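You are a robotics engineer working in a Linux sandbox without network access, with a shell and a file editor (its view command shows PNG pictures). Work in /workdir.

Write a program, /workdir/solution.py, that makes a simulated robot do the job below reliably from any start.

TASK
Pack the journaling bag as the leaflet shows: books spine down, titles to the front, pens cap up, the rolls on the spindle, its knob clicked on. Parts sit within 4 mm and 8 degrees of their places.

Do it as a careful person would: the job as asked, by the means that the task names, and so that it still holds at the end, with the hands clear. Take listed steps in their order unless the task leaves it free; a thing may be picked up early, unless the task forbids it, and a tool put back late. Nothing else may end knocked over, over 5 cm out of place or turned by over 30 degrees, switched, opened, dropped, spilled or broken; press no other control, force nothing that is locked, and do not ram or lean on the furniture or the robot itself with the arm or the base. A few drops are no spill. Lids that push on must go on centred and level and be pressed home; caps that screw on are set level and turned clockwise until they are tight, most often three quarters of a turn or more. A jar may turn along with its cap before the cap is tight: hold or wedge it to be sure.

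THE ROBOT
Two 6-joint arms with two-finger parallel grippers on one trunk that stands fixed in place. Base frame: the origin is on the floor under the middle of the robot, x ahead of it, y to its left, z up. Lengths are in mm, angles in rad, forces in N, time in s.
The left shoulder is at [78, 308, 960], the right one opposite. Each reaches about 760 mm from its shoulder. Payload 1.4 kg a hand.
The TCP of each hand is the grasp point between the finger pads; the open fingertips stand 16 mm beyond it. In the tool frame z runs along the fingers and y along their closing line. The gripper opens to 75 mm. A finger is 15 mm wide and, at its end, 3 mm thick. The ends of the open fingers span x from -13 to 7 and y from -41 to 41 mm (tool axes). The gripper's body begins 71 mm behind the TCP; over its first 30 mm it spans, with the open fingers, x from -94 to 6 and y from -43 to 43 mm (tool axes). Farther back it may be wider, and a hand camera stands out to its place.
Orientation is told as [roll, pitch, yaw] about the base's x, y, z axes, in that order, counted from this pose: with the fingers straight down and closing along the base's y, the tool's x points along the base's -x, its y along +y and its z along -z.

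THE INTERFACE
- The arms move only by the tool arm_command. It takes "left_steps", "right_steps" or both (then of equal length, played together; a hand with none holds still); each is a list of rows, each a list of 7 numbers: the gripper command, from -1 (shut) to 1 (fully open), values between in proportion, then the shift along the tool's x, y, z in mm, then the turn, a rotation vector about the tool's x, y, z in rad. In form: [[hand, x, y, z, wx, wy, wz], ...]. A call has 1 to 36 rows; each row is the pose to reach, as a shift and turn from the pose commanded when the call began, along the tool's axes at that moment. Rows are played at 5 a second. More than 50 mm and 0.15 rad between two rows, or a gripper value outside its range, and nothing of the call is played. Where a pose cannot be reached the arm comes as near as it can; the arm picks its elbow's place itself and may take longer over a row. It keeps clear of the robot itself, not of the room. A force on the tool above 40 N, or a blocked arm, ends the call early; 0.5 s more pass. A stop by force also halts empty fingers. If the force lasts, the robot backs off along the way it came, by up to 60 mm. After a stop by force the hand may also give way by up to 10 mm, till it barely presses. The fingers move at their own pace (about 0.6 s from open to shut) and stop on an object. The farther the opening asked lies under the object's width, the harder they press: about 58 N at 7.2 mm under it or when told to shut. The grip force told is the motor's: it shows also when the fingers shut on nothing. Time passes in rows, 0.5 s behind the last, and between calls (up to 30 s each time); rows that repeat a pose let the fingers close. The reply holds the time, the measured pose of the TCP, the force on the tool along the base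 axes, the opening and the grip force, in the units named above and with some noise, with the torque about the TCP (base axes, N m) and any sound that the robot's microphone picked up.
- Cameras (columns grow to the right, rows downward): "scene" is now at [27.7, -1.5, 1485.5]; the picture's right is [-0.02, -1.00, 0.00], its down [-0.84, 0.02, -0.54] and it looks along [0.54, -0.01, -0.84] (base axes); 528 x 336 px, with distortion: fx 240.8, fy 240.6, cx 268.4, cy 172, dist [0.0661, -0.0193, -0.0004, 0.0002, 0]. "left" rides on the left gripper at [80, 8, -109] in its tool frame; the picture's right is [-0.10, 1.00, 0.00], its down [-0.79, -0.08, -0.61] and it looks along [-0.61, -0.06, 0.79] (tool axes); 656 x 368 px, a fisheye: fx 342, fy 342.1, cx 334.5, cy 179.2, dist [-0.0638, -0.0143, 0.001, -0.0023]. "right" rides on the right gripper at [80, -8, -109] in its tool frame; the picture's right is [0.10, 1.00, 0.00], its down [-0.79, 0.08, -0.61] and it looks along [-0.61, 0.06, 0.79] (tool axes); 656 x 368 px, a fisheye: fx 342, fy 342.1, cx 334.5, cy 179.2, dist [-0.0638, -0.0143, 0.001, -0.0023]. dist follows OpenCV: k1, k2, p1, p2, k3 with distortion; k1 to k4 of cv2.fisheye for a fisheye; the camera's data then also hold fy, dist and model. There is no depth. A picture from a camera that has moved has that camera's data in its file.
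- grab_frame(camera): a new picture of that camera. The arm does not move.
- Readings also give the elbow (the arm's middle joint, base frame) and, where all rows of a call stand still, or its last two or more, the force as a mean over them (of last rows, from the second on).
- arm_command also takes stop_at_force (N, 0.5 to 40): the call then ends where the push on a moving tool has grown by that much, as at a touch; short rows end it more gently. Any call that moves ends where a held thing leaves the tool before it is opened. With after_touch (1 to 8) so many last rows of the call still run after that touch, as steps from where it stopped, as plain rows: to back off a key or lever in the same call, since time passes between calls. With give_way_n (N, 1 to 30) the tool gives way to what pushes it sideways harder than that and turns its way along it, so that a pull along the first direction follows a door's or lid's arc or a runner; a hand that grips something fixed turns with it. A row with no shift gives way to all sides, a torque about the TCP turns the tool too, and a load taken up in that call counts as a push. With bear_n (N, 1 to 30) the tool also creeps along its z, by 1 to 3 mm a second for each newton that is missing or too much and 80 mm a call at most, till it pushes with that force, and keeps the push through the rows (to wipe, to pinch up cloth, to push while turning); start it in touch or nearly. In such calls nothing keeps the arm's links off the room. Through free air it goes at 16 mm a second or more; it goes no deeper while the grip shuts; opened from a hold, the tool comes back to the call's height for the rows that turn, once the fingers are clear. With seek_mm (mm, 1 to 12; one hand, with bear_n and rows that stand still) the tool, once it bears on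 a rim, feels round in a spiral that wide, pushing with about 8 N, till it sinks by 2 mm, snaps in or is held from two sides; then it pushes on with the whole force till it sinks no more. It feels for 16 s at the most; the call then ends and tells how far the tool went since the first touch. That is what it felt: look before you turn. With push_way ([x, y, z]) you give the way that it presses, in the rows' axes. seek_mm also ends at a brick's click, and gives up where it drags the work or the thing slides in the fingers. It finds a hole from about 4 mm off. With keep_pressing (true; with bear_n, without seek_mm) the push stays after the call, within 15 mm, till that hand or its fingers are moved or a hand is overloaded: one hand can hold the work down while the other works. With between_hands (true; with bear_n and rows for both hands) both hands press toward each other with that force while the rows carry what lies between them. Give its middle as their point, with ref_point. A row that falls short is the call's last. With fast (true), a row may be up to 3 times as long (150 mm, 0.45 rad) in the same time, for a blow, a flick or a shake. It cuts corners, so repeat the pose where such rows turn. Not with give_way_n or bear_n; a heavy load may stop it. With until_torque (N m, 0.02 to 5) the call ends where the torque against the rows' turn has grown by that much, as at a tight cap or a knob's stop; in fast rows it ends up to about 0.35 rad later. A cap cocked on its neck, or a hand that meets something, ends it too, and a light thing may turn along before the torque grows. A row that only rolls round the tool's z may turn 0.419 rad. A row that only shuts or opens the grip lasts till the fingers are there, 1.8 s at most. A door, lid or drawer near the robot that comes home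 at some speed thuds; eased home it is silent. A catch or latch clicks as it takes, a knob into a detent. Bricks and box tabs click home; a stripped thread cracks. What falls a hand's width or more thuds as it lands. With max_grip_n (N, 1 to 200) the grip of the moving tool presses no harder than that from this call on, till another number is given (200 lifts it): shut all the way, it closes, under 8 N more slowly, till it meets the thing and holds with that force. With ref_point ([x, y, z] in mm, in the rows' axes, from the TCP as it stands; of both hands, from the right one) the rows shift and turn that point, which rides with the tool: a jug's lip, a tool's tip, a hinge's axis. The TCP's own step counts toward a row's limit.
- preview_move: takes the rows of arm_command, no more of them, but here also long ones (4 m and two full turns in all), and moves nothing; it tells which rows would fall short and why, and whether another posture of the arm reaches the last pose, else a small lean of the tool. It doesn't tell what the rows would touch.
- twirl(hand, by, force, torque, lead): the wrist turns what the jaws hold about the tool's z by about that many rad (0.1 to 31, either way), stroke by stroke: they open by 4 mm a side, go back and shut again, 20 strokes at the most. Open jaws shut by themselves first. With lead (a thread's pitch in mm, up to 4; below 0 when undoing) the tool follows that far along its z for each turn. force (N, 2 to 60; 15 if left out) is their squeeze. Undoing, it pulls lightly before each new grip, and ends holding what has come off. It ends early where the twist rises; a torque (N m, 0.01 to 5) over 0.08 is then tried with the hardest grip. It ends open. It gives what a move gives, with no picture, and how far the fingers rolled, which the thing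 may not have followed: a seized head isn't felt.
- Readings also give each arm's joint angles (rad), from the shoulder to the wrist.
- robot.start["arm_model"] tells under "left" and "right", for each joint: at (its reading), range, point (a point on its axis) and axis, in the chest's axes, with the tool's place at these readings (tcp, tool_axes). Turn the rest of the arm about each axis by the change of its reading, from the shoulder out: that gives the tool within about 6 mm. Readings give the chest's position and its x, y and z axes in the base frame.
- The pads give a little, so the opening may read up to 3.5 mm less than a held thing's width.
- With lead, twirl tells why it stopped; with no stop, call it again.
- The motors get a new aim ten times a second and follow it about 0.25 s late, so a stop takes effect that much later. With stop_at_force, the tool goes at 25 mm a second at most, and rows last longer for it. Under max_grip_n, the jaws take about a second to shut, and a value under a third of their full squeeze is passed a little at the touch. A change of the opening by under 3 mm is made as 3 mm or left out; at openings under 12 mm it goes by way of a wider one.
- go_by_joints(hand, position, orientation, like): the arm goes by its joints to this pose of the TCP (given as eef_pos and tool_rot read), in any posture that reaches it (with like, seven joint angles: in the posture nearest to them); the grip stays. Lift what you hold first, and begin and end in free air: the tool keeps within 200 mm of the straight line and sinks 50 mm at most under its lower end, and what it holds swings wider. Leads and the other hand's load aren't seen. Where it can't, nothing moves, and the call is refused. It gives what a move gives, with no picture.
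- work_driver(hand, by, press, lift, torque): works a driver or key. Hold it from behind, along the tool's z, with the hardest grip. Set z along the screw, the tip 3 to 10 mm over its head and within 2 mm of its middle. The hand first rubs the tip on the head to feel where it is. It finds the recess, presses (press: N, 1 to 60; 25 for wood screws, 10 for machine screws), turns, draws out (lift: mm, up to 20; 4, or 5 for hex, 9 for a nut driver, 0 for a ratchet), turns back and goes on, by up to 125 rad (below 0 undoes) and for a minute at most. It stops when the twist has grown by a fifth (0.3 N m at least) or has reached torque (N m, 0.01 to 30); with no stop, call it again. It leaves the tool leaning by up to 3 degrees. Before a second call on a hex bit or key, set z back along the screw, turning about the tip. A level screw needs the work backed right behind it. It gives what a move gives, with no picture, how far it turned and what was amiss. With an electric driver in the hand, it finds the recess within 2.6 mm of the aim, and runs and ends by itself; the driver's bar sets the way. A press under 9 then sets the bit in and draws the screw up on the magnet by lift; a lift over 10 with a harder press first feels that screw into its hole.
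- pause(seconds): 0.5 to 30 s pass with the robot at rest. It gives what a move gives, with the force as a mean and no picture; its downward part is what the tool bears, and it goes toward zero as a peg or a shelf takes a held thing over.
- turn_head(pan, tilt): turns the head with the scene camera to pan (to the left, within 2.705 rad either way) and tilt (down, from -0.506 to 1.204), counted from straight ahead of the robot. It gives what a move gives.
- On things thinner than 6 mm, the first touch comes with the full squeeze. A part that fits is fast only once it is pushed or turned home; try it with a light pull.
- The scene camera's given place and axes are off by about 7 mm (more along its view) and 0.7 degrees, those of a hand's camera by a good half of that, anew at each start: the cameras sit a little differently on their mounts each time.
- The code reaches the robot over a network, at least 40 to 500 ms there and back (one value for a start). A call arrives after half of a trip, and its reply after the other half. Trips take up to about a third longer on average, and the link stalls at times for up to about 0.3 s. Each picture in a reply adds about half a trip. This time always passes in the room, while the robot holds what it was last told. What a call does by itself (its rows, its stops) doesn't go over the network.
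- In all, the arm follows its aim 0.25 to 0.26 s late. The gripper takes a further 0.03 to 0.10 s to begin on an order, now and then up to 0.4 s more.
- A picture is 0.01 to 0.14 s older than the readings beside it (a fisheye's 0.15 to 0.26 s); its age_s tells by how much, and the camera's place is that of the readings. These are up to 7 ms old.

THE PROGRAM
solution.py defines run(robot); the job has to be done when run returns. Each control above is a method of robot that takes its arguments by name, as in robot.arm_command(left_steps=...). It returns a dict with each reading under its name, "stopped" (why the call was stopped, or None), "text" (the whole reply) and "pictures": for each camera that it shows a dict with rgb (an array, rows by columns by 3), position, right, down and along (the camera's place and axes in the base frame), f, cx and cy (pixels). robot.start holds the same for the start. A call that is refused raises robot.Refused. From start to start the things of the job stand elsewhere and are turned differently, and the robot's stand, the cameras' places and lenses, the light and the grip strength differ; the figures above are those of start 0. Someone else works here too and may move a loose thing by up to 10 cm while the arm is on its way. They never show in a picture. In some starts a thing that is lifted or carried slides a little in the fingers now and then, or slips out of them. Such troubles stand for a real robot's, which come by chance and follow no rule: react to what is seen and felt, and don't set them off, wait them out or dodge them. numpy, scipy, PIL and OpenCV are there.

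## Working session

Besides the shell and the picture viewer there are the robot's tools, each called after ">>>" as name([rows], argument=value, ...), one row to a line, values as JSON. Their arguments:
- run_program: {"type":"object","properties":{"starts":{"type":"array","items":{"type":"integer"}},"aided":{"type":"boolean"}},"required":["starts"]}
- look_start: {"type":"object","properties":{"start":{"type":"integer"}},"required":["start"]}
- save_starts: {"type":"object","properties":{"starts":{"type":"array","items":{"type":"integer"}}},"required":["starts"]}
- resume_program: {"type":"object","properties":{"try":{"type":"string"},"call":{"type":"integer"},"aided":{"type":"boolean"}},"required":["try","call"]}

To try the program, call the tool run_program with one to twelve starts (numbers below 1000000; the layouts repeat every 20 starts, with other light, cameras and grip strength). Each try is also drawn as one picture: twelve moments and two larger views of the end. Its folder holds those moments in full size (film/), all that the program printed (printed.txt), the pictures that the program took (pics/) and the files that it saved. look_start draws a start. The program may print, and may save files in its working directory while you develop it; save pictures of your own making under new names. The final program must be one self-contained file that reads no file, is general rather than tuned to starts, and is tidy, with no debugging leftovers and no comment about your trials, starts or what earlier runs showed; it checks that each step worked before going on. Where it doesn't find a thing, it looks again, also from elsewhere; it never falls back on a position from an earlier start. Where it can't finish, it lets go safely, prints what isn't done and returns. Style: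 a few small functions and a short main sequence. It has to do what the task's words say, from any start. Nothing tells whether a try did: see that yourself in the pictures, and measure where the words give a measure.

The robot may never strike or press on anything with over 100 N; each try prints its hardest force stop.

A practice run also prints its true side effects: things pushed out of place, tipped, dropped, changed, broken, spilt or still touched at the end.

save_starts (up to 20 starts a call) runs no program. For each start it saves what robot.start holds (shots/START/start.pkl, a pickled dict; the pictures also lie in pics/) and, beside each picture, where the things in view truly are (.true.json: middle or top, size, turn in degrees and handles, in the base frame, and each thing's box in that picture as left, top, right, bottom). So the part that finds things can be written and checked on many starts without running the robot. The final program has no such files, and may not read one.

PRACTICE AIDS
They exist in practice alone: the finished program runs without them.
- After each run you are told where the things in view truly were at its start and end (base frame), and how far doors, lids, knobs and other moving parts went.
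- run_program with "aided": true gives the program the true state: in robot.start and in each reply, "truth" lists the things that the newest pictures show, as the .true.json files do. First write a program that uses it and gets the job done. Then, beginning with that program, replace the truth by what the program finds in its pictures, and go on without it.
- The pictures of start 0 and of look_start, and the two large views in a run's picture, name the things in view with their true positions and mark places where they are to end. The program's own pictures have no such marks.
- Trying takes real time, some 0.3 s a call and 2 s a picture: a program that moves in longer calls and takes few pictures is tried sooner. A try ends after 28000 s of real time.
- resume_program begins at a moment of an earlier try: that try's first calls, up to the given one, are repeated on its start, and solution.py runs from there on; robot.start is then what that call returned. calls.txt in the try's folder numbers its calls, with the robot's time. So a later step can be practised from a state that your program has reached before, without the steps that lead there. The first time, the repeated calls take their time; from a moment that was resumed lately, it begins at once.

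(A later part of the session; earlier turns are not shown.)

>>> run_program(starts=[100,101,102,103,104,105,106,107,108,109])

```text
start 100: the program ran to its end; ended at 1480 s after 615 calls; force stops 0; side effects: none; picture: runs/027_start100/film.png
truly, at the start (base frame, mm): journaling bag middle [530.0, -145.0, 805.0], turned -90.0 degrees; ticket album middle [462.0, 110.0, 796.0], turned -95.0 degrees; pocket diary middle [499.0, 106.0, 802.0], turned -95.0 degrees; sketchbook middle [537.0, 103.0, 808.0], turned -95.0 degrees; travel journal middle [575.0, 100.0, 816.0], turned -95.0 degrees; felt pen middle [509.0, -382.0, 823.0], turned -92.0 degrees; felt pen middle [557.0, -331.0, 823.0], turned -92.0 degrees; felt pen middle [462.0, -432.0, 823.0], turned -92.0 degrees; felt pen middle [555.0, -383.0, 823.0], turned -92.0 degrees; felt pen middle [508.0, -434.0, 823.0], turned -92.0 degrees; short ruler middle [515.0, -330.0, 831.0], turned -92.0 degrees; paste stick middle [463.0, -380.0, 810.0], turned -92.0 degrees; sleeved eraser middle [419.0, -327.0, 798.0], turned -92.0 degrees; correction roller middle [397.0, -137.0, 786.0], turned 100.0 degrees; peg stamp middle [615.0, -437.0, 780.0], turned 148.0 degrees; small ink pad middle [502.0, -504.0, 777.0], turned 123.0 degrees
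truly, at the end (base frame, mm): journaling bag middle [527.0, -147.0, 805.0], turned -90.0 degrees; ticket album middle [527.0, -101.0, 805.0], turned -89.0 degrees; pocket diary middle [544.0, -102.0, 811.0], turned -89.0 degrees; sketchbook middle [562.0, -100.0, 817.0], turned -89.0 degrees; travel journal middle [582.0, 98.0, 816.0], turned -96.0 degrees; felt pen middle [499.0, -36.0, 827.0], turned -90.0 degrees; felt pen middle [498.0, -67.0, 827.0], turned 90.0 degrees; felt pen middle [498.0, -96.0, 827.0], turned -45.0 degrees; felt pen middle [498.0, -126.0, 827.0], turned -135.0 degrees; felt pen middle [500.0, -158.0, 827.0], turned 16.0 degrees; short ruler middle [500.0, -200.0, 835.0], turned -89.0 degrees; paste stick middle [507.0, -251.0, 812.0], turned -74.0 degrees; sleeved eraser middle [471.0, -49.0, 813.0], turned -90.0 degrees; correction roller middle [472.0, -107.0, 819.0], turned 91.0 degrees; peg stamp middle [472.0, -170.0, 813.0], turned -89.0 degrees; small ink pad middle [473.0, -234.0, 814.0], turned -90.0 degrees
Trying again: the ink pad does not go in.
Trying again: the ink pad does not go in.
Trying again: the ink pad is not where it was.
Not packed: travel journal
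end real 3299s cpu 231s rss 361 {'go_by_joints': 6, 'arm_command': 2412, 'turn_head': 7, 'grab_frame': 500}

start 101: the program ran to its end; ended at 1131 s after 427 calls; force stops 0; side effects: none; picture: runs/027_start101/film.png
truly, at the start (base frame, mm): journaling bag middle [524.0, -32.0, 805.0], turned -91.0 degrees; ticket album middle [464.0, 230.0, 796.0], turned -91.0 degrees; pocket diary middle [502.0, 230.0, 802.0], turned -91.0 degrees; sketchbook middle [540.0, 229.0, 808.0], turned -91.0 degrees; travel journal middle [578.0, 228.0, 816.0], turned -91.0 degrees; felt pen middle [494.0, -283.0, 823.0], turned -87.0 degrees; felt pen middle [537.0, -229.0, 823.0], turned -87.0 degrees; felt pen middle [451.0, -337.0, 823.0], turned -87.0 degrees; felt pen middle [540.0, -280.0, 823.0], turned -87.0 degrees; felt pen middle [496.0, -335.0, 823.0], turned -87.0 degrees; short ruler middle [495.0, -231.0, 831.0], turned -87.0 degrees; paste stick middle [448.0, -285.0, 810.0], turned -87.0 degrees; sleeved eraser middle [399.0, -236.0, 798.0], turned -87.0 degrees; correction roller middle [517.0, -381.0, 786.0], turned 46.0 degrees; peg stamp middle [379.0, -130.0, 780.0], turned -25.0 degrees; small ink pad middle [459.0, -404.0, 777.0], turned 174.0 degrees
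truly, at the end (base frame, mm): journaling bag middle [523.0, -31.0, 805.0], turned -91.0 degrees; ticket album middle [524.0, 13.0, 805.0], turned -91.0 degrees; pocket diary middle [542.0, 12.0, 811.0], turned -90.0 degrees; sketchbook middle [559.0, 12.0, 817.0], turned -91.0 degrees; travel journal middle [582.0, 14.0, 825.0], turned -91.0 degrees; felt pen middle [498.0, 80.0, 827.0], turned -61.0 degrees; felt pen middle [497.0, 49.0, 827.0], turned -1.0 degrees; felt pen middle [495.0, 20.0, 827.0], turned -16.0 degrees; felt pen middle [496.0, -10.0, 827.0], turned -31.0 degrees; felt pen middle [496.0, -42.0, 827.0], turned 0.0 degrees; short ruler middle [492.0, -82.0, 835.0], turned -91.0 degrees; paste stick middle [500.0, -133.0, 812.0], turned -76.0 degrees; sleeved eraser middle [471.0, 68.0, 813.0], turned -92.0 degrees; correction roller middle [469.0, 8.0, 819.0], turned 89.0 degrees; peg stamp middle [468.0, -54.0, 813.0], turned -91.0 degrees; small ink pad middle [468.0, -118.0, 814.0], turned 89.0 degrees
The bag is packed.
end real 2673s cpu 146s rss 380 {'go_by_joints': 16, 'arm_command': 1861, 'turn_head': 2, 'grab_frame': 448}

start 102: the program ran to its end; ended at 1136 s after 459 calls; force stops 0; side effects: none; picture: runs/027_start102/film.png
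truly, at the start (base frame, mm): journaling bag middle [396.0, -40.0, 805.0], turned -95.0 degrees; ticket album middle [330.0, 213.0, 796.0], turned -83.0 degrees; pocket diary middle [368.0, 217.0, 802.0], turned -83.0 degrees; sketchbook middle [405.0, 222.0, 808.0], turned -83.0 degrees; travel journal middle [443.0, 227.0, 816.0], turned -83.0 degrees; felt pen middle [414.0, -294.0, 823.0], turned -94.0 degrees; felt pen middle [464.0, -245.0, 823.0], turned -94.0 degrees; felt pen middle [365.0, -343.0, 823.0], turned -94.0 degrees; felt pen middle [460.0, -297.0, 823.0], turned -94.0 degrees; felt pen middle [411.0, -346.0, 823.0], turned -94.0 degrees; short ruler middle [421.0, -243.0, 831.0], turned -94.0 degrees; paste stick middle [368.0, -291.0, 810.0], turned -94.0 degrees; sleeved eraser middle [326.0, -237.0, 798.0], turned -94.0 degrees; correction roller middle [342.0, -409.0, 786.0], turned 4.0 degrees; peg stamp middle [529.0, -19.0, 780.0], turned 14.0 degrees; small ink pad middle [282.0, -366.0, 777.0], turned 61.0 degrees
truly, at the end (base frame, mm): journaling bag middle [396.0, -40.0, 805.0], turned -95.0 degrees; ticket album middle [399.0, 6.0, 805.0], turned -95.0 degrees; pocket diary middle [417.0, 2.0, 811.0], turned -96.0 degrees; sketchbook middle [437.0, 0.0, 817.0], turned -95.0 degrees; travel journal middle [457.0, -2.0, 825.0], turned -96.0 degrees; felt pen middle [378.0, 73.0, 827.0], turned -81.0 degrees; felt pen middle [374.0, 43.0, 827.0], turned 114.0 degrees; felt pen middle [372.0, 13.0, 827.0], turned -51.0 degrees; felt pen middle [370.0, -17.0, 827.0], turned 129.0 degrees; felt pen middle [366.0, -47.0, 827.0], turned -5.0 degrees; short ruler middle [365.0, -91.0, 835.0], turned -95.0 degrees; paste stick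 middle [365.0, -141.0, 812.0], turned -109.0 degrees; sleeved eraser middle [350.0, 64.0, 813.0], turned -95.0 degrees; correction roller middle [345.0, 4.0, 819.0], turned 84.0 degrees; peg stamp middle [341.0, -56.0, 813.0], turned 85.0 degrees; small ink pad middle [333.0, -122.0, 814.0], turned 85.0 degrees
Trying again: the ticket album has slipped out.
Trying again: the knob has slipped out.
Trying again: the grip on the knob has failed.
The bag is packed.
end real 2600s cpu 151s rss 338 {'go_by_joints': 12, 'arm_command': 1779, 'turn_head': 3, 'grab_frame': 470}

start 103: the program ran to its end; ended at 1065 s after 450 calls; force stops 0; side effects: none; picture: runs/027_start103/film.png
truly, at the start (base frame, mm): journaling bag middle [380.0, 5.0, 805.0], turned -90.0 degrees; ticket album middle [365.0, 275.0, 796.0], turned -99.0 degrees; pocket diary middle [402.0, 269.0, 802.0], turned -99.0 degrees; sketchbook middle [440.0, 263.0, 808.0], turned -99.0 degrees; travel journal middle [477.0, 257.0, 816.0], turned -99.0 degrees; felt pen middle [403.0, -233.0, 823.0], turned -86.0 degrees; felt pen middle [445.0, -178.0, 823.0], turned -86.0 degrees; felt pen middle [360.0, -288.0, 823.0], turned -86.0 degrees; felt pen middle [448.0, -230.0, 823.0], turned -86.0 degrees; felt pen middle [406.0, -285.0, 823.0], turned -86.0 degrees; short ruler middle [403.0, -181.0, 831.0], turned -86.0 degrees; paste stick middle [357.0, -236.0, 810.0], turned -86.0 degrees; sleeved eraser middle [307.0, -187.0, 798.0], turned -86.0 degrees; correction roller middle [231.0, -92.0, 786.0], turned 128.0 degrees; peg stamp middle [486.0, -40.0, 780.0], turned 25.0 degrees; small ink pad middle [400.0, -360.0, 777.0], turned -98.0 degrees
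truly, at the end (base frame, mm): journaling bag middle [379.0, 5.0, 805.0], turned -90.0 degrees; ticket album middle [380.0, 51.0, 805.0], turned -90.0 degrees; pocket diary middle [396.0, 51.0, 811.0], turned -90.0 degrees; sketchbook middle [416.0, 52.0, 817.0], turned -90.0 degrees; travel journal middle [437.0, 52.0, 825.0], turned -90.0 degrees; felt pen middle [353.0, 115.0, 827.0], turned -45.0 degrees; felt pen middle [351.0, 86.0, 827.0], turned 105.0 degrees; felt pen middle [351.0, 56.0, 827.0], turned -46.0 degrees; felt pen middle [351.0, 26.0, 827.0], turned 135.0 degrees; felt pen middle [351.0, -6.0, 827.0], turned 0.0 degrees; short ruler middle [352.0, -48.0, 835.0], turned -90.0 degrees; paste stick middle [357.0, -97.0, 812.0], turned -105.0 degrees; sleeved eraser middle [324.0, 104.0, 813.0], turned -90.0 degrees; correction roller middle [325.0, 44.0, 819.0], turned 91.0 degrees; peg stamp middle [325.0, -16.0, 813.0], turned 90.0 degrees; small ink pad middle [325.0, -81.0, 814.0], turned -91.0 degrees
The bag is packed.
end real 2605s cpu 149s rss 345 {'go_by_joints': 2, 'arm_command': 1850, 'turn_head': 2, 'grab_frame': 413}

start 104: the program ran to its end; ended at 1175 s after 443 calls; force stops 0; side effects: none; picture: runs/027_start104/film.png
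truly, at the start (base frame, mm): journaling bag middle [504.0, -7.0, 805.0], turned -76.0 degrees; ticket album middle [384.0, 269.0, 796.0], turned -96.0 degrees; pocket diary middle [422.0, 265.0, 802.0], turned -96.0 degrees; sketchbook middle [460.0, 260.0, 808.0], turned -96.0 degrees; travel journal middle [498.0, 256.0, 816.0], turned -96.0 degrees; felt pen middle [486.0, -266.0, 823.0], turned -80.0 degrees; felt pen middle [523.0, -206.0, 823.0], turned -80.0 degrees; felt pen middle [450.0, -325.0, 823.0], turned -80.0 degrees; felt pen middle [532.0, -258.0, 823.0], turned -80.0 degrees; felt pen middle [495.0, -317.0, 823.0], turned -80.0 degrees; short ruler middle [481.0, -214.0, 831.0], turned -80.0 degrees; paste stick middle [441.0, -273.0, 810.0], turned -80.0 degrees; sleeved eraser middle [387.0, -230.0, 798.0], turned -80.0 degrees; correction roller middle [340.0, -195.0, 786.0], turned -56.0 degrees; peg stamp middle [334.0, -112.0, 780.0], turned 51.0 degrees; small ink pad middle [325.0, -250.0, 777.0], turned 80.0 degrees
truly, at the end (base frame, mm): journaling bag middle [501.0, -6.0, 805.0], turned -76.0 degrees; ticket album middle [489.0, 39.0, 805.0], turned -76.0 degrees; pocket diary middle [505.0, 42.0, 811.0], turned -76.0 degrees; sketchbook middle [525.0, 46.0, 817.0], turned -76.0 degrees; travel journal middle [546.0, 52.0, 825.0], turned -76.0 degrees; felt pen middle [446.0, 92.0, 827.0], turned -45.0 degrees; felt pen middle [454.0, 65.0, 827.0], turned 89.0 degrees; felt pen middle [461.0, 36.0, 827.0], turned 104.0 degrees; felt pen middle [469.0, 7.0, 827.0], turned -75.0 degrees; felt pen middle [476.0, -24.0, 827.0], turned 30.0 degrees; short ruler middle [484.0, -63.0, 835.0], turned -76.0 degrees; paste stick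 middle [506.0, -111.0, 812.0], turned -30.0 degrees; sleeved eraser middle [424.0, 76.0, 813.0], turned -76.0 degrees; correction roller middle [438.0, 18.0, 819.0], turned -76.0 degrees; peg stamp middle [453.0, -42.0, 813.0], turned 14.0 degrees; small ink pad middle [469.0, -104.0, 814.0], turned 104.0 degrees
The bag is packed.
end real 2787s cpu 147s rss 390 {'go_by_joints': 3, 'arm_command': 1952, 'turn_head': 5, 'grab_frame': 491}

start 105: the program ran to its end; ended at 1071 s after 456 calls; force stops 0; side effects: none; picture: runs/027_start105/film.png
truly, at the start (base frame, mm): journaling bag middle [384.0, -46.0, 805.0], turned -90.0 degrees; ticket album middle [270.0, 216.0, 796.0], turned -85.0 degrees; pocket diary middle [308.0, 220.0, 802.0], turned -85.0 degrees; sketchbook middle [346.0, 224.0, 808.0], turned -85.0 degrees; travel journal middle [383.0, 227.0, 816.0], turned -85.0 degrees; felt pen middle [373.0, -295.0, 823.0], turned -90.0 degrees; felt pen middle [419.0, -243.0, 823.0], turned -90.0 degrees; felt pen middle [327.0, -347.0, 823.0], turned -90.0 degrees; felt pen middle [419.0, -295.0, 823.0], turned -90.0 degrees; felt pen middle [373.0, -347.0, 823.0], turned -90.0 degrees; short ruler middle [376.0, -243.0, 831.0], turned -90.0 degrees; paste stick middle [327.0, -295.0, 810.0], turned -90.0 degrees; sleeved eraser middle [281.0, -243.0, 798.0], turned -90.0 degrees; correction roller middle [279.0, -183.0, 786.0], turned -117.0 degrees; peg stamp middle [256.0, -391.0, 780.0], turned -157.0 degrees; small ink pad middle [505.0, -248.0, 777.0], turned 136.0 degrees
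truly, at the end (base frame, mm): journaling bag middle [385.0, -45.0, 805.0], turned -90.0 degrees; ticket album middle [385.0, 1.0, 805.0], turned -90.0 degrees; pocket diary middle [400.0, 1.0, 811.0], turned -90.0 degrees; sketchbook middle [420.0, 0.0, 817.0], turned -90.0 degrees; travel journal middle [442.0, 0.0, 825.0], turned -90.0 degrees; felt pen middle [355.0, 65.0, 827.0], turned -90.0 degrees; felt pen middle [356.0, 36.0, 827.0], turned 105.0 degrees; felt pen middle [356.0, 5.0, 827.0], turned -45.0 degrees; felt pen middle [356.0, -24.0, 827.0], turned 135.0 degrees; felt pen middle [357.0, -57.0, 827.0], turned 15.0 degrees; short ruler middle [356.0, -98.0, 835.0], turned -90.0 degrees; paste stick middle [363.0, -148.0, 812.0], turned -105.0 degrees; sleeved eraser middle [329.0, 54.0, 813.0], turned -90.0 degrees; correction roller middle [330.0, -6.0, 819.0], turned -89.0 degrees; peg stamp middle [330.0, -67.0, 813.0], turned -90.0 degrees; small ink pad middle [330.0, -132.0, 814.0], turned 91.0 degrees
Trying again: the travel journal has slipped out.
The bag is packed.
end real 2488s cpu 136s rss 336 {'go_by_joints': 6, 'arm_command': 1789, 'turn_head': 4, 'grab_frame': 427}

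start 106: the program ran to its end; ended at 1166 s after 478 calls; force stops 0; side effects: none; picture: runs/027_start106/film.png
truly, at the start (base frame, mm): journaling bag middle [434.0, -43.0, 805.0], turned -89.0 degrees; ticket album middle [334.0, 214.0, 796.0], turned -87.0 degrees; pocket diary middle [372.0, 216.0, 802.0], turned -87.0 degrees; sketchbook middle [410.0, 218.0, 808.0], turned -87.0 degrees; travel journal middle [448.0, 220.0, 816.0], turned -87.0 degrees; felt pen middle [410.0, -282.0, 823.0], turned -87.0 degrees; felt pen middle [453.0, -228.0, 823.0], turned -87.0 degrees; felt pen middle [366.0, -336.0, 823.0], turned -87.0 degrees; felt pen middle [456.0, -280.0, 823.0], turned -87.0 degrees; felt pen middle [412.0, -334.0, 823.0], turned -87.0 degrees; short ruler middle [411.0, -230.0, 831.0], turned -87.0 degrees; paste stick middle [364.0, -284.0, 810.0], turned -87.0 degrees; sleeved eraser middle [316.0, -234.0, 798.0], turned -87.0 degrees; correction roller middle [310.0, -157.0, 786.0], turned 5.0 degrees; peg stamp middle [529.0, -209.0, 780.0], turned 113.0 degrees; small ink pad middle [351.0, -407.0, 777.0], turned 168.0 degrees
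truly, at the end (base frame, mm): journaling bag middle [434.0, -43.0, 805.0], turned -89.0 degrees; ticket album middle [432.0, 4.0, 805.0], turned -89.0 degrees; pocket diary middle [449.0, 1.0, 811.0], turned -89.0 degrees; sketchbook middle [468.0, 4.0, 817.0], turned -89.0 degrees; travel journal middle [490.0, 3.0, 825.0], turned -89.0 degrees; felt pen middle [404.0, 68.0, 827.0], turned -74.0 degrees; felt pen middle [404.0, 38.0, 827.0], turned 106.0 degrees; felt pen middle [405.0, 8.0, 827.0], turned -44.0 degrees; felt pen middle [405.0, -22.0, 827.0], turned 136.0 degrees; felt pen middle [407.0, -54.0, 827.0], turned -13.0 degrees; short ruler middle [409.0, -96.0, 835.0], turned -89.0 degrees; paste stick middle [416.0, -145.0, 812.0], turned -103.0 degrees; sleeved eraser middle [377.0, 55.0, 813.0], turned -89.0 degrees; correction roller middle [380.0, -5.0, 819.0], turned -90.0 degrees; peg stamp middle [379.0, -66.0, 813.0], turned -179.0 degrees; small ink pad middle [381.0, -130.0, 814.0], turned 92.0 degrees
Trying again: the bag is not where it was.
Trying again: the bag is not where it was.
Trying again: the bag is not where it was.
The bag is packed.
end real 2773s cpu 177s rss 395 {'go_by_joints': 7, 'arm_command': 1994, 'turn_head': 7, 'grab_frame': 438}

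start 107: the program ran to its end; ended at 2235 s after 884 calls; force stops 0; side effects: none; picture: runs/027_start107/film.png
truly, at the start (base frame, mm): journaling bag middle [476.0, -162.0, 805.0], turned -90.0 degrees; ticket album middle [476.0, 109.0, 796.0], turned -90.0 degrees; pocket diary middle [514.0, 109.0, 802.0], turned -90.0 degrees; sketchbook middle [552.0, 109.0, 808.0], turned -90.0 degrees; travel journal middle [590.0, 109.0, 816.0], turned -90.0 degrees; felt pen middle [523.0, -395.0, 823.0], turned -90.0 degrees; felt pen middle [569.0, -343.0, 823.0], turned -90.0 degrees; felt pen middle [477.0, -447.0, 823.0], turned -90.0 degrees; felt pen middle [569.0, -395.0, 823.0], turned -90.0 degrees; felt pen middle [523.0, -447.0, 823.0], turned -90.0 degrees; short ruler middle [526.0, -343.0, 831.0], turned -90.0 degrees; paste stick middle [477.0, -395.0, 810.0], turned -90.0 degrees; sleeved eraser middle [431.0, -343.0, 798.0], turned -90.0 degrees; correction roller middle [664.0, -257.0, 786.0], turned 177.0 degrees; peg stamp middle [610.0, -344.0, 780.0], turned -19.0 degrees; small ink pad middle [384.0, -489.0, 777.0], turned -132.0 degrees
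truly, at the end (base frame, mm): journaling bag middle [470.0, -156.0, 805.0], turned -87.0 degrees; ticket album middle [467.0, -109.0, 805.0], turned -87.0 degrees; pocket diary middle [484.0, -112.0, 811.0], turned -87.0 degrees; sketchbook middle [503.0, -109.0, 836.0], turned -87.0 degrees; travel journal middle [525.0, -109.0, 825.0], turned -87.0 degrees; felt pen middle [435.0, -46.0, 827.0], turned -87.0 degrees; felt pen middle [436.0, -77.0, 827.0], turned 93.0 degrees; felt pen middle [439.0, -106.0, 827.0], turned -42.0 degrees; felt pen middle [440.0, -136.0, 827.0], turned -147.0 degrees; felt pen middle [443.0, -168.0, 827.0], turned 18.0 degrees; short ruler middle [446.0, -210.0, 835.0], turned -87.0 degrees; paste stick middle [454.0, -258.0, 812.0], turned -42.0 degrees; sleeved eraser middle [409.0, -60.0, 813.0], turned -87.0 degrees; correction roller middle [413.0, -118.0, 819.0], turned -87.0 degrees; peg stamp middle [416.0, -180.0, 813.0], turned -87.0 degrees; small ink pad middle [419.0, -245.0, 814.0], turned -87.0 degrees
Trying again: the sketchbook has slipped out.
Trying again: the sketchbook is not to be seen.
Trying again: the sketchbook does not go in.
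Trying again: the sketchbook does not go in.
Trying again: the sketchbook is not where it was.
Trying again: the travel journal has slipped out.
Trying again: the bag is not where it was.
Trying again: the travel journal does not go in.
Trying again: the fingers do not get round the knob.
Trying again: the fingers do not get round the knob.
The bag is packed.
end real 4883s cpu 253s rss 399 {'go_by_joints': 25, 'arm_command': 3718, 'turn_head': 11, 'grab_frame': 707}

start 108: the program ran to its end; ended at 1134 s after 449 calls; force stops 0; side effects: none; picture: runs/027_start108/film.png
truly, at the start (base frame, mm): journaling bag middle [473.0, -152.0, 805.0], turned -85.0 degrees; ticket album middle [322.0, 126.0, 796.0], turned -99.0 degrees; pocket diary middle [359.0, 121.0, 802.0], turned -99.0 degrees; sketchbook middle [397.0, 115.0, 808.0], turned -99.0 degrees; travel journal middle [435.0, 109.0, 816.0], turned -99.0 degrees; felt pen middle [423.0, -395.0, 823.0], turned -90.0 degrees; felt pen middle [469.0, -343.0, 823.0], turned -90.0 degrees; felt pen middle [377.0, -447.0, 823.0], turned -90.0 degrees; felt pen middle [469.0, -395.0, 823.0], turned -90.0 degrees; felt pen middle [423.0, -447.0, 823.0], turned -90.0 degrees; short ruler middle [426.0, -343.0, 831.0], turned -90.0 degrees; paste stick middle [377.0, -395.0, 810.0], turned -90.0 degrees; sleeved eraser middle [331.0, -343.0, 798.0], turned -90.0 degrees; correction roller middle [518.0, -350.0, 786.0], turned 40.0 degrees; peg stamp middle [274.0, -250.0, 780.0], turned 133.0 degrees; small ink pad middle [284.0, -514.0, 777.0], turned 160.0 degrees
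truly, at the end (base frame, mm): journaling bag middle [471.0, -153.0, 805.0], turned -85.0 degrees; ticket album middle [467.0, -109.0, 805.0], turned -84.0 degrees; pocket diary middle [483.0, -108.0, 811.0], turned -85.0 degrees; sketchbook middle [504.0, -106.0, 817.0], turned -85.0 degrees; travel journal middle [525.0, -103.0, 825.0], turned -85.0 degrees; felt pen middle [434.0, -46.0, 827.0], turned -69.0 degrees; felt pen middle [436.0, -75.0, 827.0], turned 110.0 degrees; felt pen middle [438.0, -105.0, 827.0], turned -40.0 degrees; felt pen middle [442.0, -135.0, 827.0], turned 155.0 degrees; felt pen middle [444.0, -166.0, 827.0], turned 125.0 degrees; short ruler middle [449.0, -209.0, 835.0], turned -85.0 degrees; paste stick middle [460.0, -258.0, 812.0], turned -70.0 degrees; sleeved eraser middle [408.0, -60.0, 813.0], turned -85.0 degrees; correction roller middle [414.0, -118.0, 819.0], turned 94.0 degrees; peg stamp middle [418.0, -180.0, 813.0], turned 95.0 degrees; small ink pad middle [425.0, -244.0, 814.0], turned -85.0 degrees
The bag is packed.
end real 2533s cpu 143s rss 387 {'go_by_joints': 12, 'arm_command': 1765, 'turn_head': 3, 'grab_frame': 432}

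start 109: the program ran to its end; ended at 1093 s after 441 calls; force stops 0; side effects: none; picture: runs/027_start109/film.png
truly, at the start (base frame, mm): journaling bag middle [406.0, 57.0, 805.0], turned -92.0 degrees; ticket album middle [326.0, 303.0, 796.0], turned -87.0 degrees; pocket diary middle [364.0, 306.0, 802.0], turned -87.0 degrees; sketchbook middle [402.0, 308.0, 808.0], turned -87.0 degrees; travel journal middle [440.0, 310.0, 816.0], turned -87.0 degrees; felt pen middle [409.0, -182.0, 823.0], turned -93.0 degrees; felt pen middle [457.0, -132.0, 823.0], turned -93.0 degrees; felt pen middle [360.0, -231.0, 823.0], turned -93.0 degrees; felt pen middle [455.0, -184.0, 823.0], turned -93.0 degrees; felt pen middle [406.0, -234.0, 823.0], turned -93.0 degrees; short ruler middle [415.0, -130.0, 831.0], turned -93.0 degrees; paste stick middle [363.0, -179.0, 810.0], turned -93.0 degrees; sleeved eraser middle [319.0, -125.0, 798.0], turned -93.0 degrees; correction roller middle [552.0, 51.0, 786.0], turned 146.0 degrees; peg stamp middle [529.0, -111.0, 780.0], turned -10.0 degrees; small ink pad middle [557.0, -68.0, 777.0], turned 84.0 degrees
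truly, at the end (base frame, mm): journaling bag middle [405.0, 57.0, 805.0], turned -92.0 degrees; ticket album middle [406.0, 103.0, 805.0], turned -92.0 degrees; pocket diary middle [423.0, 102.0, 811.0], turned -92.0 degrees; sketchbook middle [443.0, 102.0, 817.0], turned -92.0 degrees; travel journal middle [465.0, 101.0, 825.0], turned -92.0 degrees; felt pen middle [381.0, 168.0, 827.0], turned -1.0 degrees; felt pen middle [379.0, 139.0, 827.0], turned 73.0 degrees; felt pen middle [378.0, 109.0, 827.0], turned 88.0 degrees; felt pen middle [379.0, 78.0, 827.0], turned -17.0 degrees; felt pen middle [376.0, 49.0, 827.0], turned -17.0 degrees; short ruler middle [376.0, 5.0, 835.0], turned -92.0 degrees; paste stick middle [380.0, -45.0, 812.0], turned -122.0 degrees; sleeved eraser middle [353.0, 160.0, 813.0], turned -92.0 degrees; correction roller middle [352.0, 99.0, 819.0], turned 88.0 degrees; peg stamp middle [349.0, 36.0, 813.0], turned -92.0 degrees; small ink pad middle [347.0, -28.0, 814.0], turned 88.0 degrees
Trying again: the teal roll is not where it was.
Trying again: the grip on the teal roll has failed.
The bag is packed.
end real 2621s cpu 153s rss 345 {'go_by_joints': 4, 'arm_command': 1843, 'turn_head': 3, 'grab_frame': 412}
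```

```bash
cd /workdir; ls runs | tail -15; wc -l src/*.py; grep -E "MISHAP|STOPPED|TEXT|CLICK|MISSING|ENTER.*False|SINK.*False|FAILED" runs/027_start100/notes.txt | cut -c1-250; echo; grep -E "MISHAP|STOPPED|TEXT|CLICK|MISSING|ENTER.*False|SINK.*False|FAILED" runs/027_start107/notes.txt | cut -c1-250; cat runs/027_start100/printed.txt | tail; cat runs/027_start107/printed.txt | tail -20
```

```text
024_start98
024_start99
025_start98
026_start214
026_start218
027_start100
027_start101
027_start102
027_start103
027_start104
027_start105
027_start106
027_start107
027_start108
027_start109
   124 src/p1_geometry.py
   138 src/p2_solids.py
   141 src/p3_things.py
   159 src/p4_belief.py
   331 src/p5_vision.py
   166 src/p6_arms.py
   242 src/p7_paths.py
   351 src/p8_room.py
   461 src/p9_job.py
  2113 total
[135] ENTER travel journal False
[141] ENTER travel journal False
[153] FAILED travel journal [45.1 -0.4 -8.9] [-7.9  0.2]
[277] TEXT heard: snap
[278] CLICK True xyz [ -0.    0.5 -10.7] deg [0.4 0.1 0.2] F [-1.5  0.1 -4. ]
[352] ENTER ink pad False
[358] ENTER ink pad False
[364] ENTER ink pad False
[371] ENTER ink pad False
[377] ENTER ink pad False
[383] ENTER ink pad False
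[384] MISHAP the ink pad does not go in
[401] ENTER ink pad False
[407] ENTER ink pad False
[413] ENTER ink pad False
[420] ENTER ink pad False
[426] ENTER ink pad False
[432] ENTER ink pad False
[433] MISHAP the ink pad does not go in
[447] MISHAP the ink pad is not where it was
[463] MISSING ink pad [481.6 170.9] -5.0
[614] FAILED travel journal [44.1 -0.5 -8.8] [-7.8  0.1]

[91] ENTER pocket diary False
[98] ENTER pocket diary False
[120] TEXT stopped in row 4 (left hand): the held thing left the tool; the commanded pose is now the measured one
[120] STOPPED stopped in row 4 (left hand): the held thing left the tool; the commanded pose is now the measured one
[122] MISHAP the sketchbook has slipped out
[144] MISSING sketchbook [560.6  99.5] -91.0
[148] MISSING sketchbook [560.5  99.5] -91.0
[175] MISSING sketchbook [559.7  99.5] -91.0
[175] MISHAP the sketchbook is not to be seen
[196] ENTER sketchbook False
[205] ENTER sketchbook False
[213] ENTER sketchbook False
[220] ENTER sketchbook False
[227] ENTER sketchbook False
[235] ENTER sketchbook False
[236] MISHAP the sketchbook does not go in
[252] ENTER sketchbook False
[261] ENTER sketchbook False
[269] ENTER sketchbook False
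[278] ENTER sketchbook False
[286] ENTER sketchbook False
[294] ENTER sketchbook False
[295] MISHAP the sketchbook does not go in
[312] ENTER sketchbook False
[318] ENTER sketchbook False
[324] ENTER sketchbook False
[364] MISHAP the sketchbook is not where it was
[385] TEXT stopped in row 7 (left hand): the held thing left the tool; the commanded pose is now the measured one
[385] STOPPED stopped in row 7 (left hand): the held thing left the tool; the commanded pose is now the measured one
[387] MISHAP the travel journal has slipped out
[415] ENTER travel journal False
[421] ENTER travel journal False
[429] ENTER travel journal False
[438] ENTER travel journal False
[443] MISHAP the bag is not where it was
[460] ENTER travel journal False
[469] SINK travel journal False xyz [  8.3  -0.1 -12.9] deg [-0.  -2.5 -0.5] F [-0.3  2.   6.3]
[475] ENTER travel journal False
[486] SINK travel journal False xyz [  7.    0.4 -13.9] deg [-0.2 -2.1 -0.4] F [0.5 3.2 5.7]
[494] ENTER travel journal False
[505] SINK travel journal False xyz [  9.6   1.  -12.6] deg [ 0.8 -1.9 -0.7] F [-1.4 -0.8  5.3]
[506] MISHAP the travel journal does not go in
[524] SINK travel journal False xyz [  6.6  -2.9 -19.5] deg [-0.3 -1.8 -0.7] F [-0.1  2.2  4.3]
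[646] MISHAP the fingers do not get round the knob
[659] MISHAP the fingers do not get round the knob
[678] TEXT heard: snap
[679] CLICK True xyz [  0.    0.2 -10.4] deg [ 0.1 -0.2 -0.4] F [ 1.3  0.1 -4. ]
Trying again: the ink pad does not go in.
Trying again: the ink pad does not go in.
Trying again: the ink pad is not where it was.
Not packed: travel journal
end real 3299s cpu 231s rss 361 {'go_by_joints': 6, 'arm_command': 2412, 'turn_head': 7, 'grab_frame': 500}
Trying again: the sketchbook has slipped out.
Trying again: the sketchbook is not to be seen.
Trying again: the sketchbook does not go in.
Trying again: the sketchbook does not go in.
Trying again: the sketchbook is not where it was.
Trying again: the travel journal has slipped out.
Trying again: the bag is not where it was.
Trying again: the travel journal does not go in.
Trying again: the fingers do not get round the knob.
Trying again: the fingers do not get round the knob.
The bag is packed.
end real 4883s cpu 253s rss 399 {'go_by_joints': 25, 'arm_command': 3718, 'turn_head': 11, 'grab_frame': 707}
```

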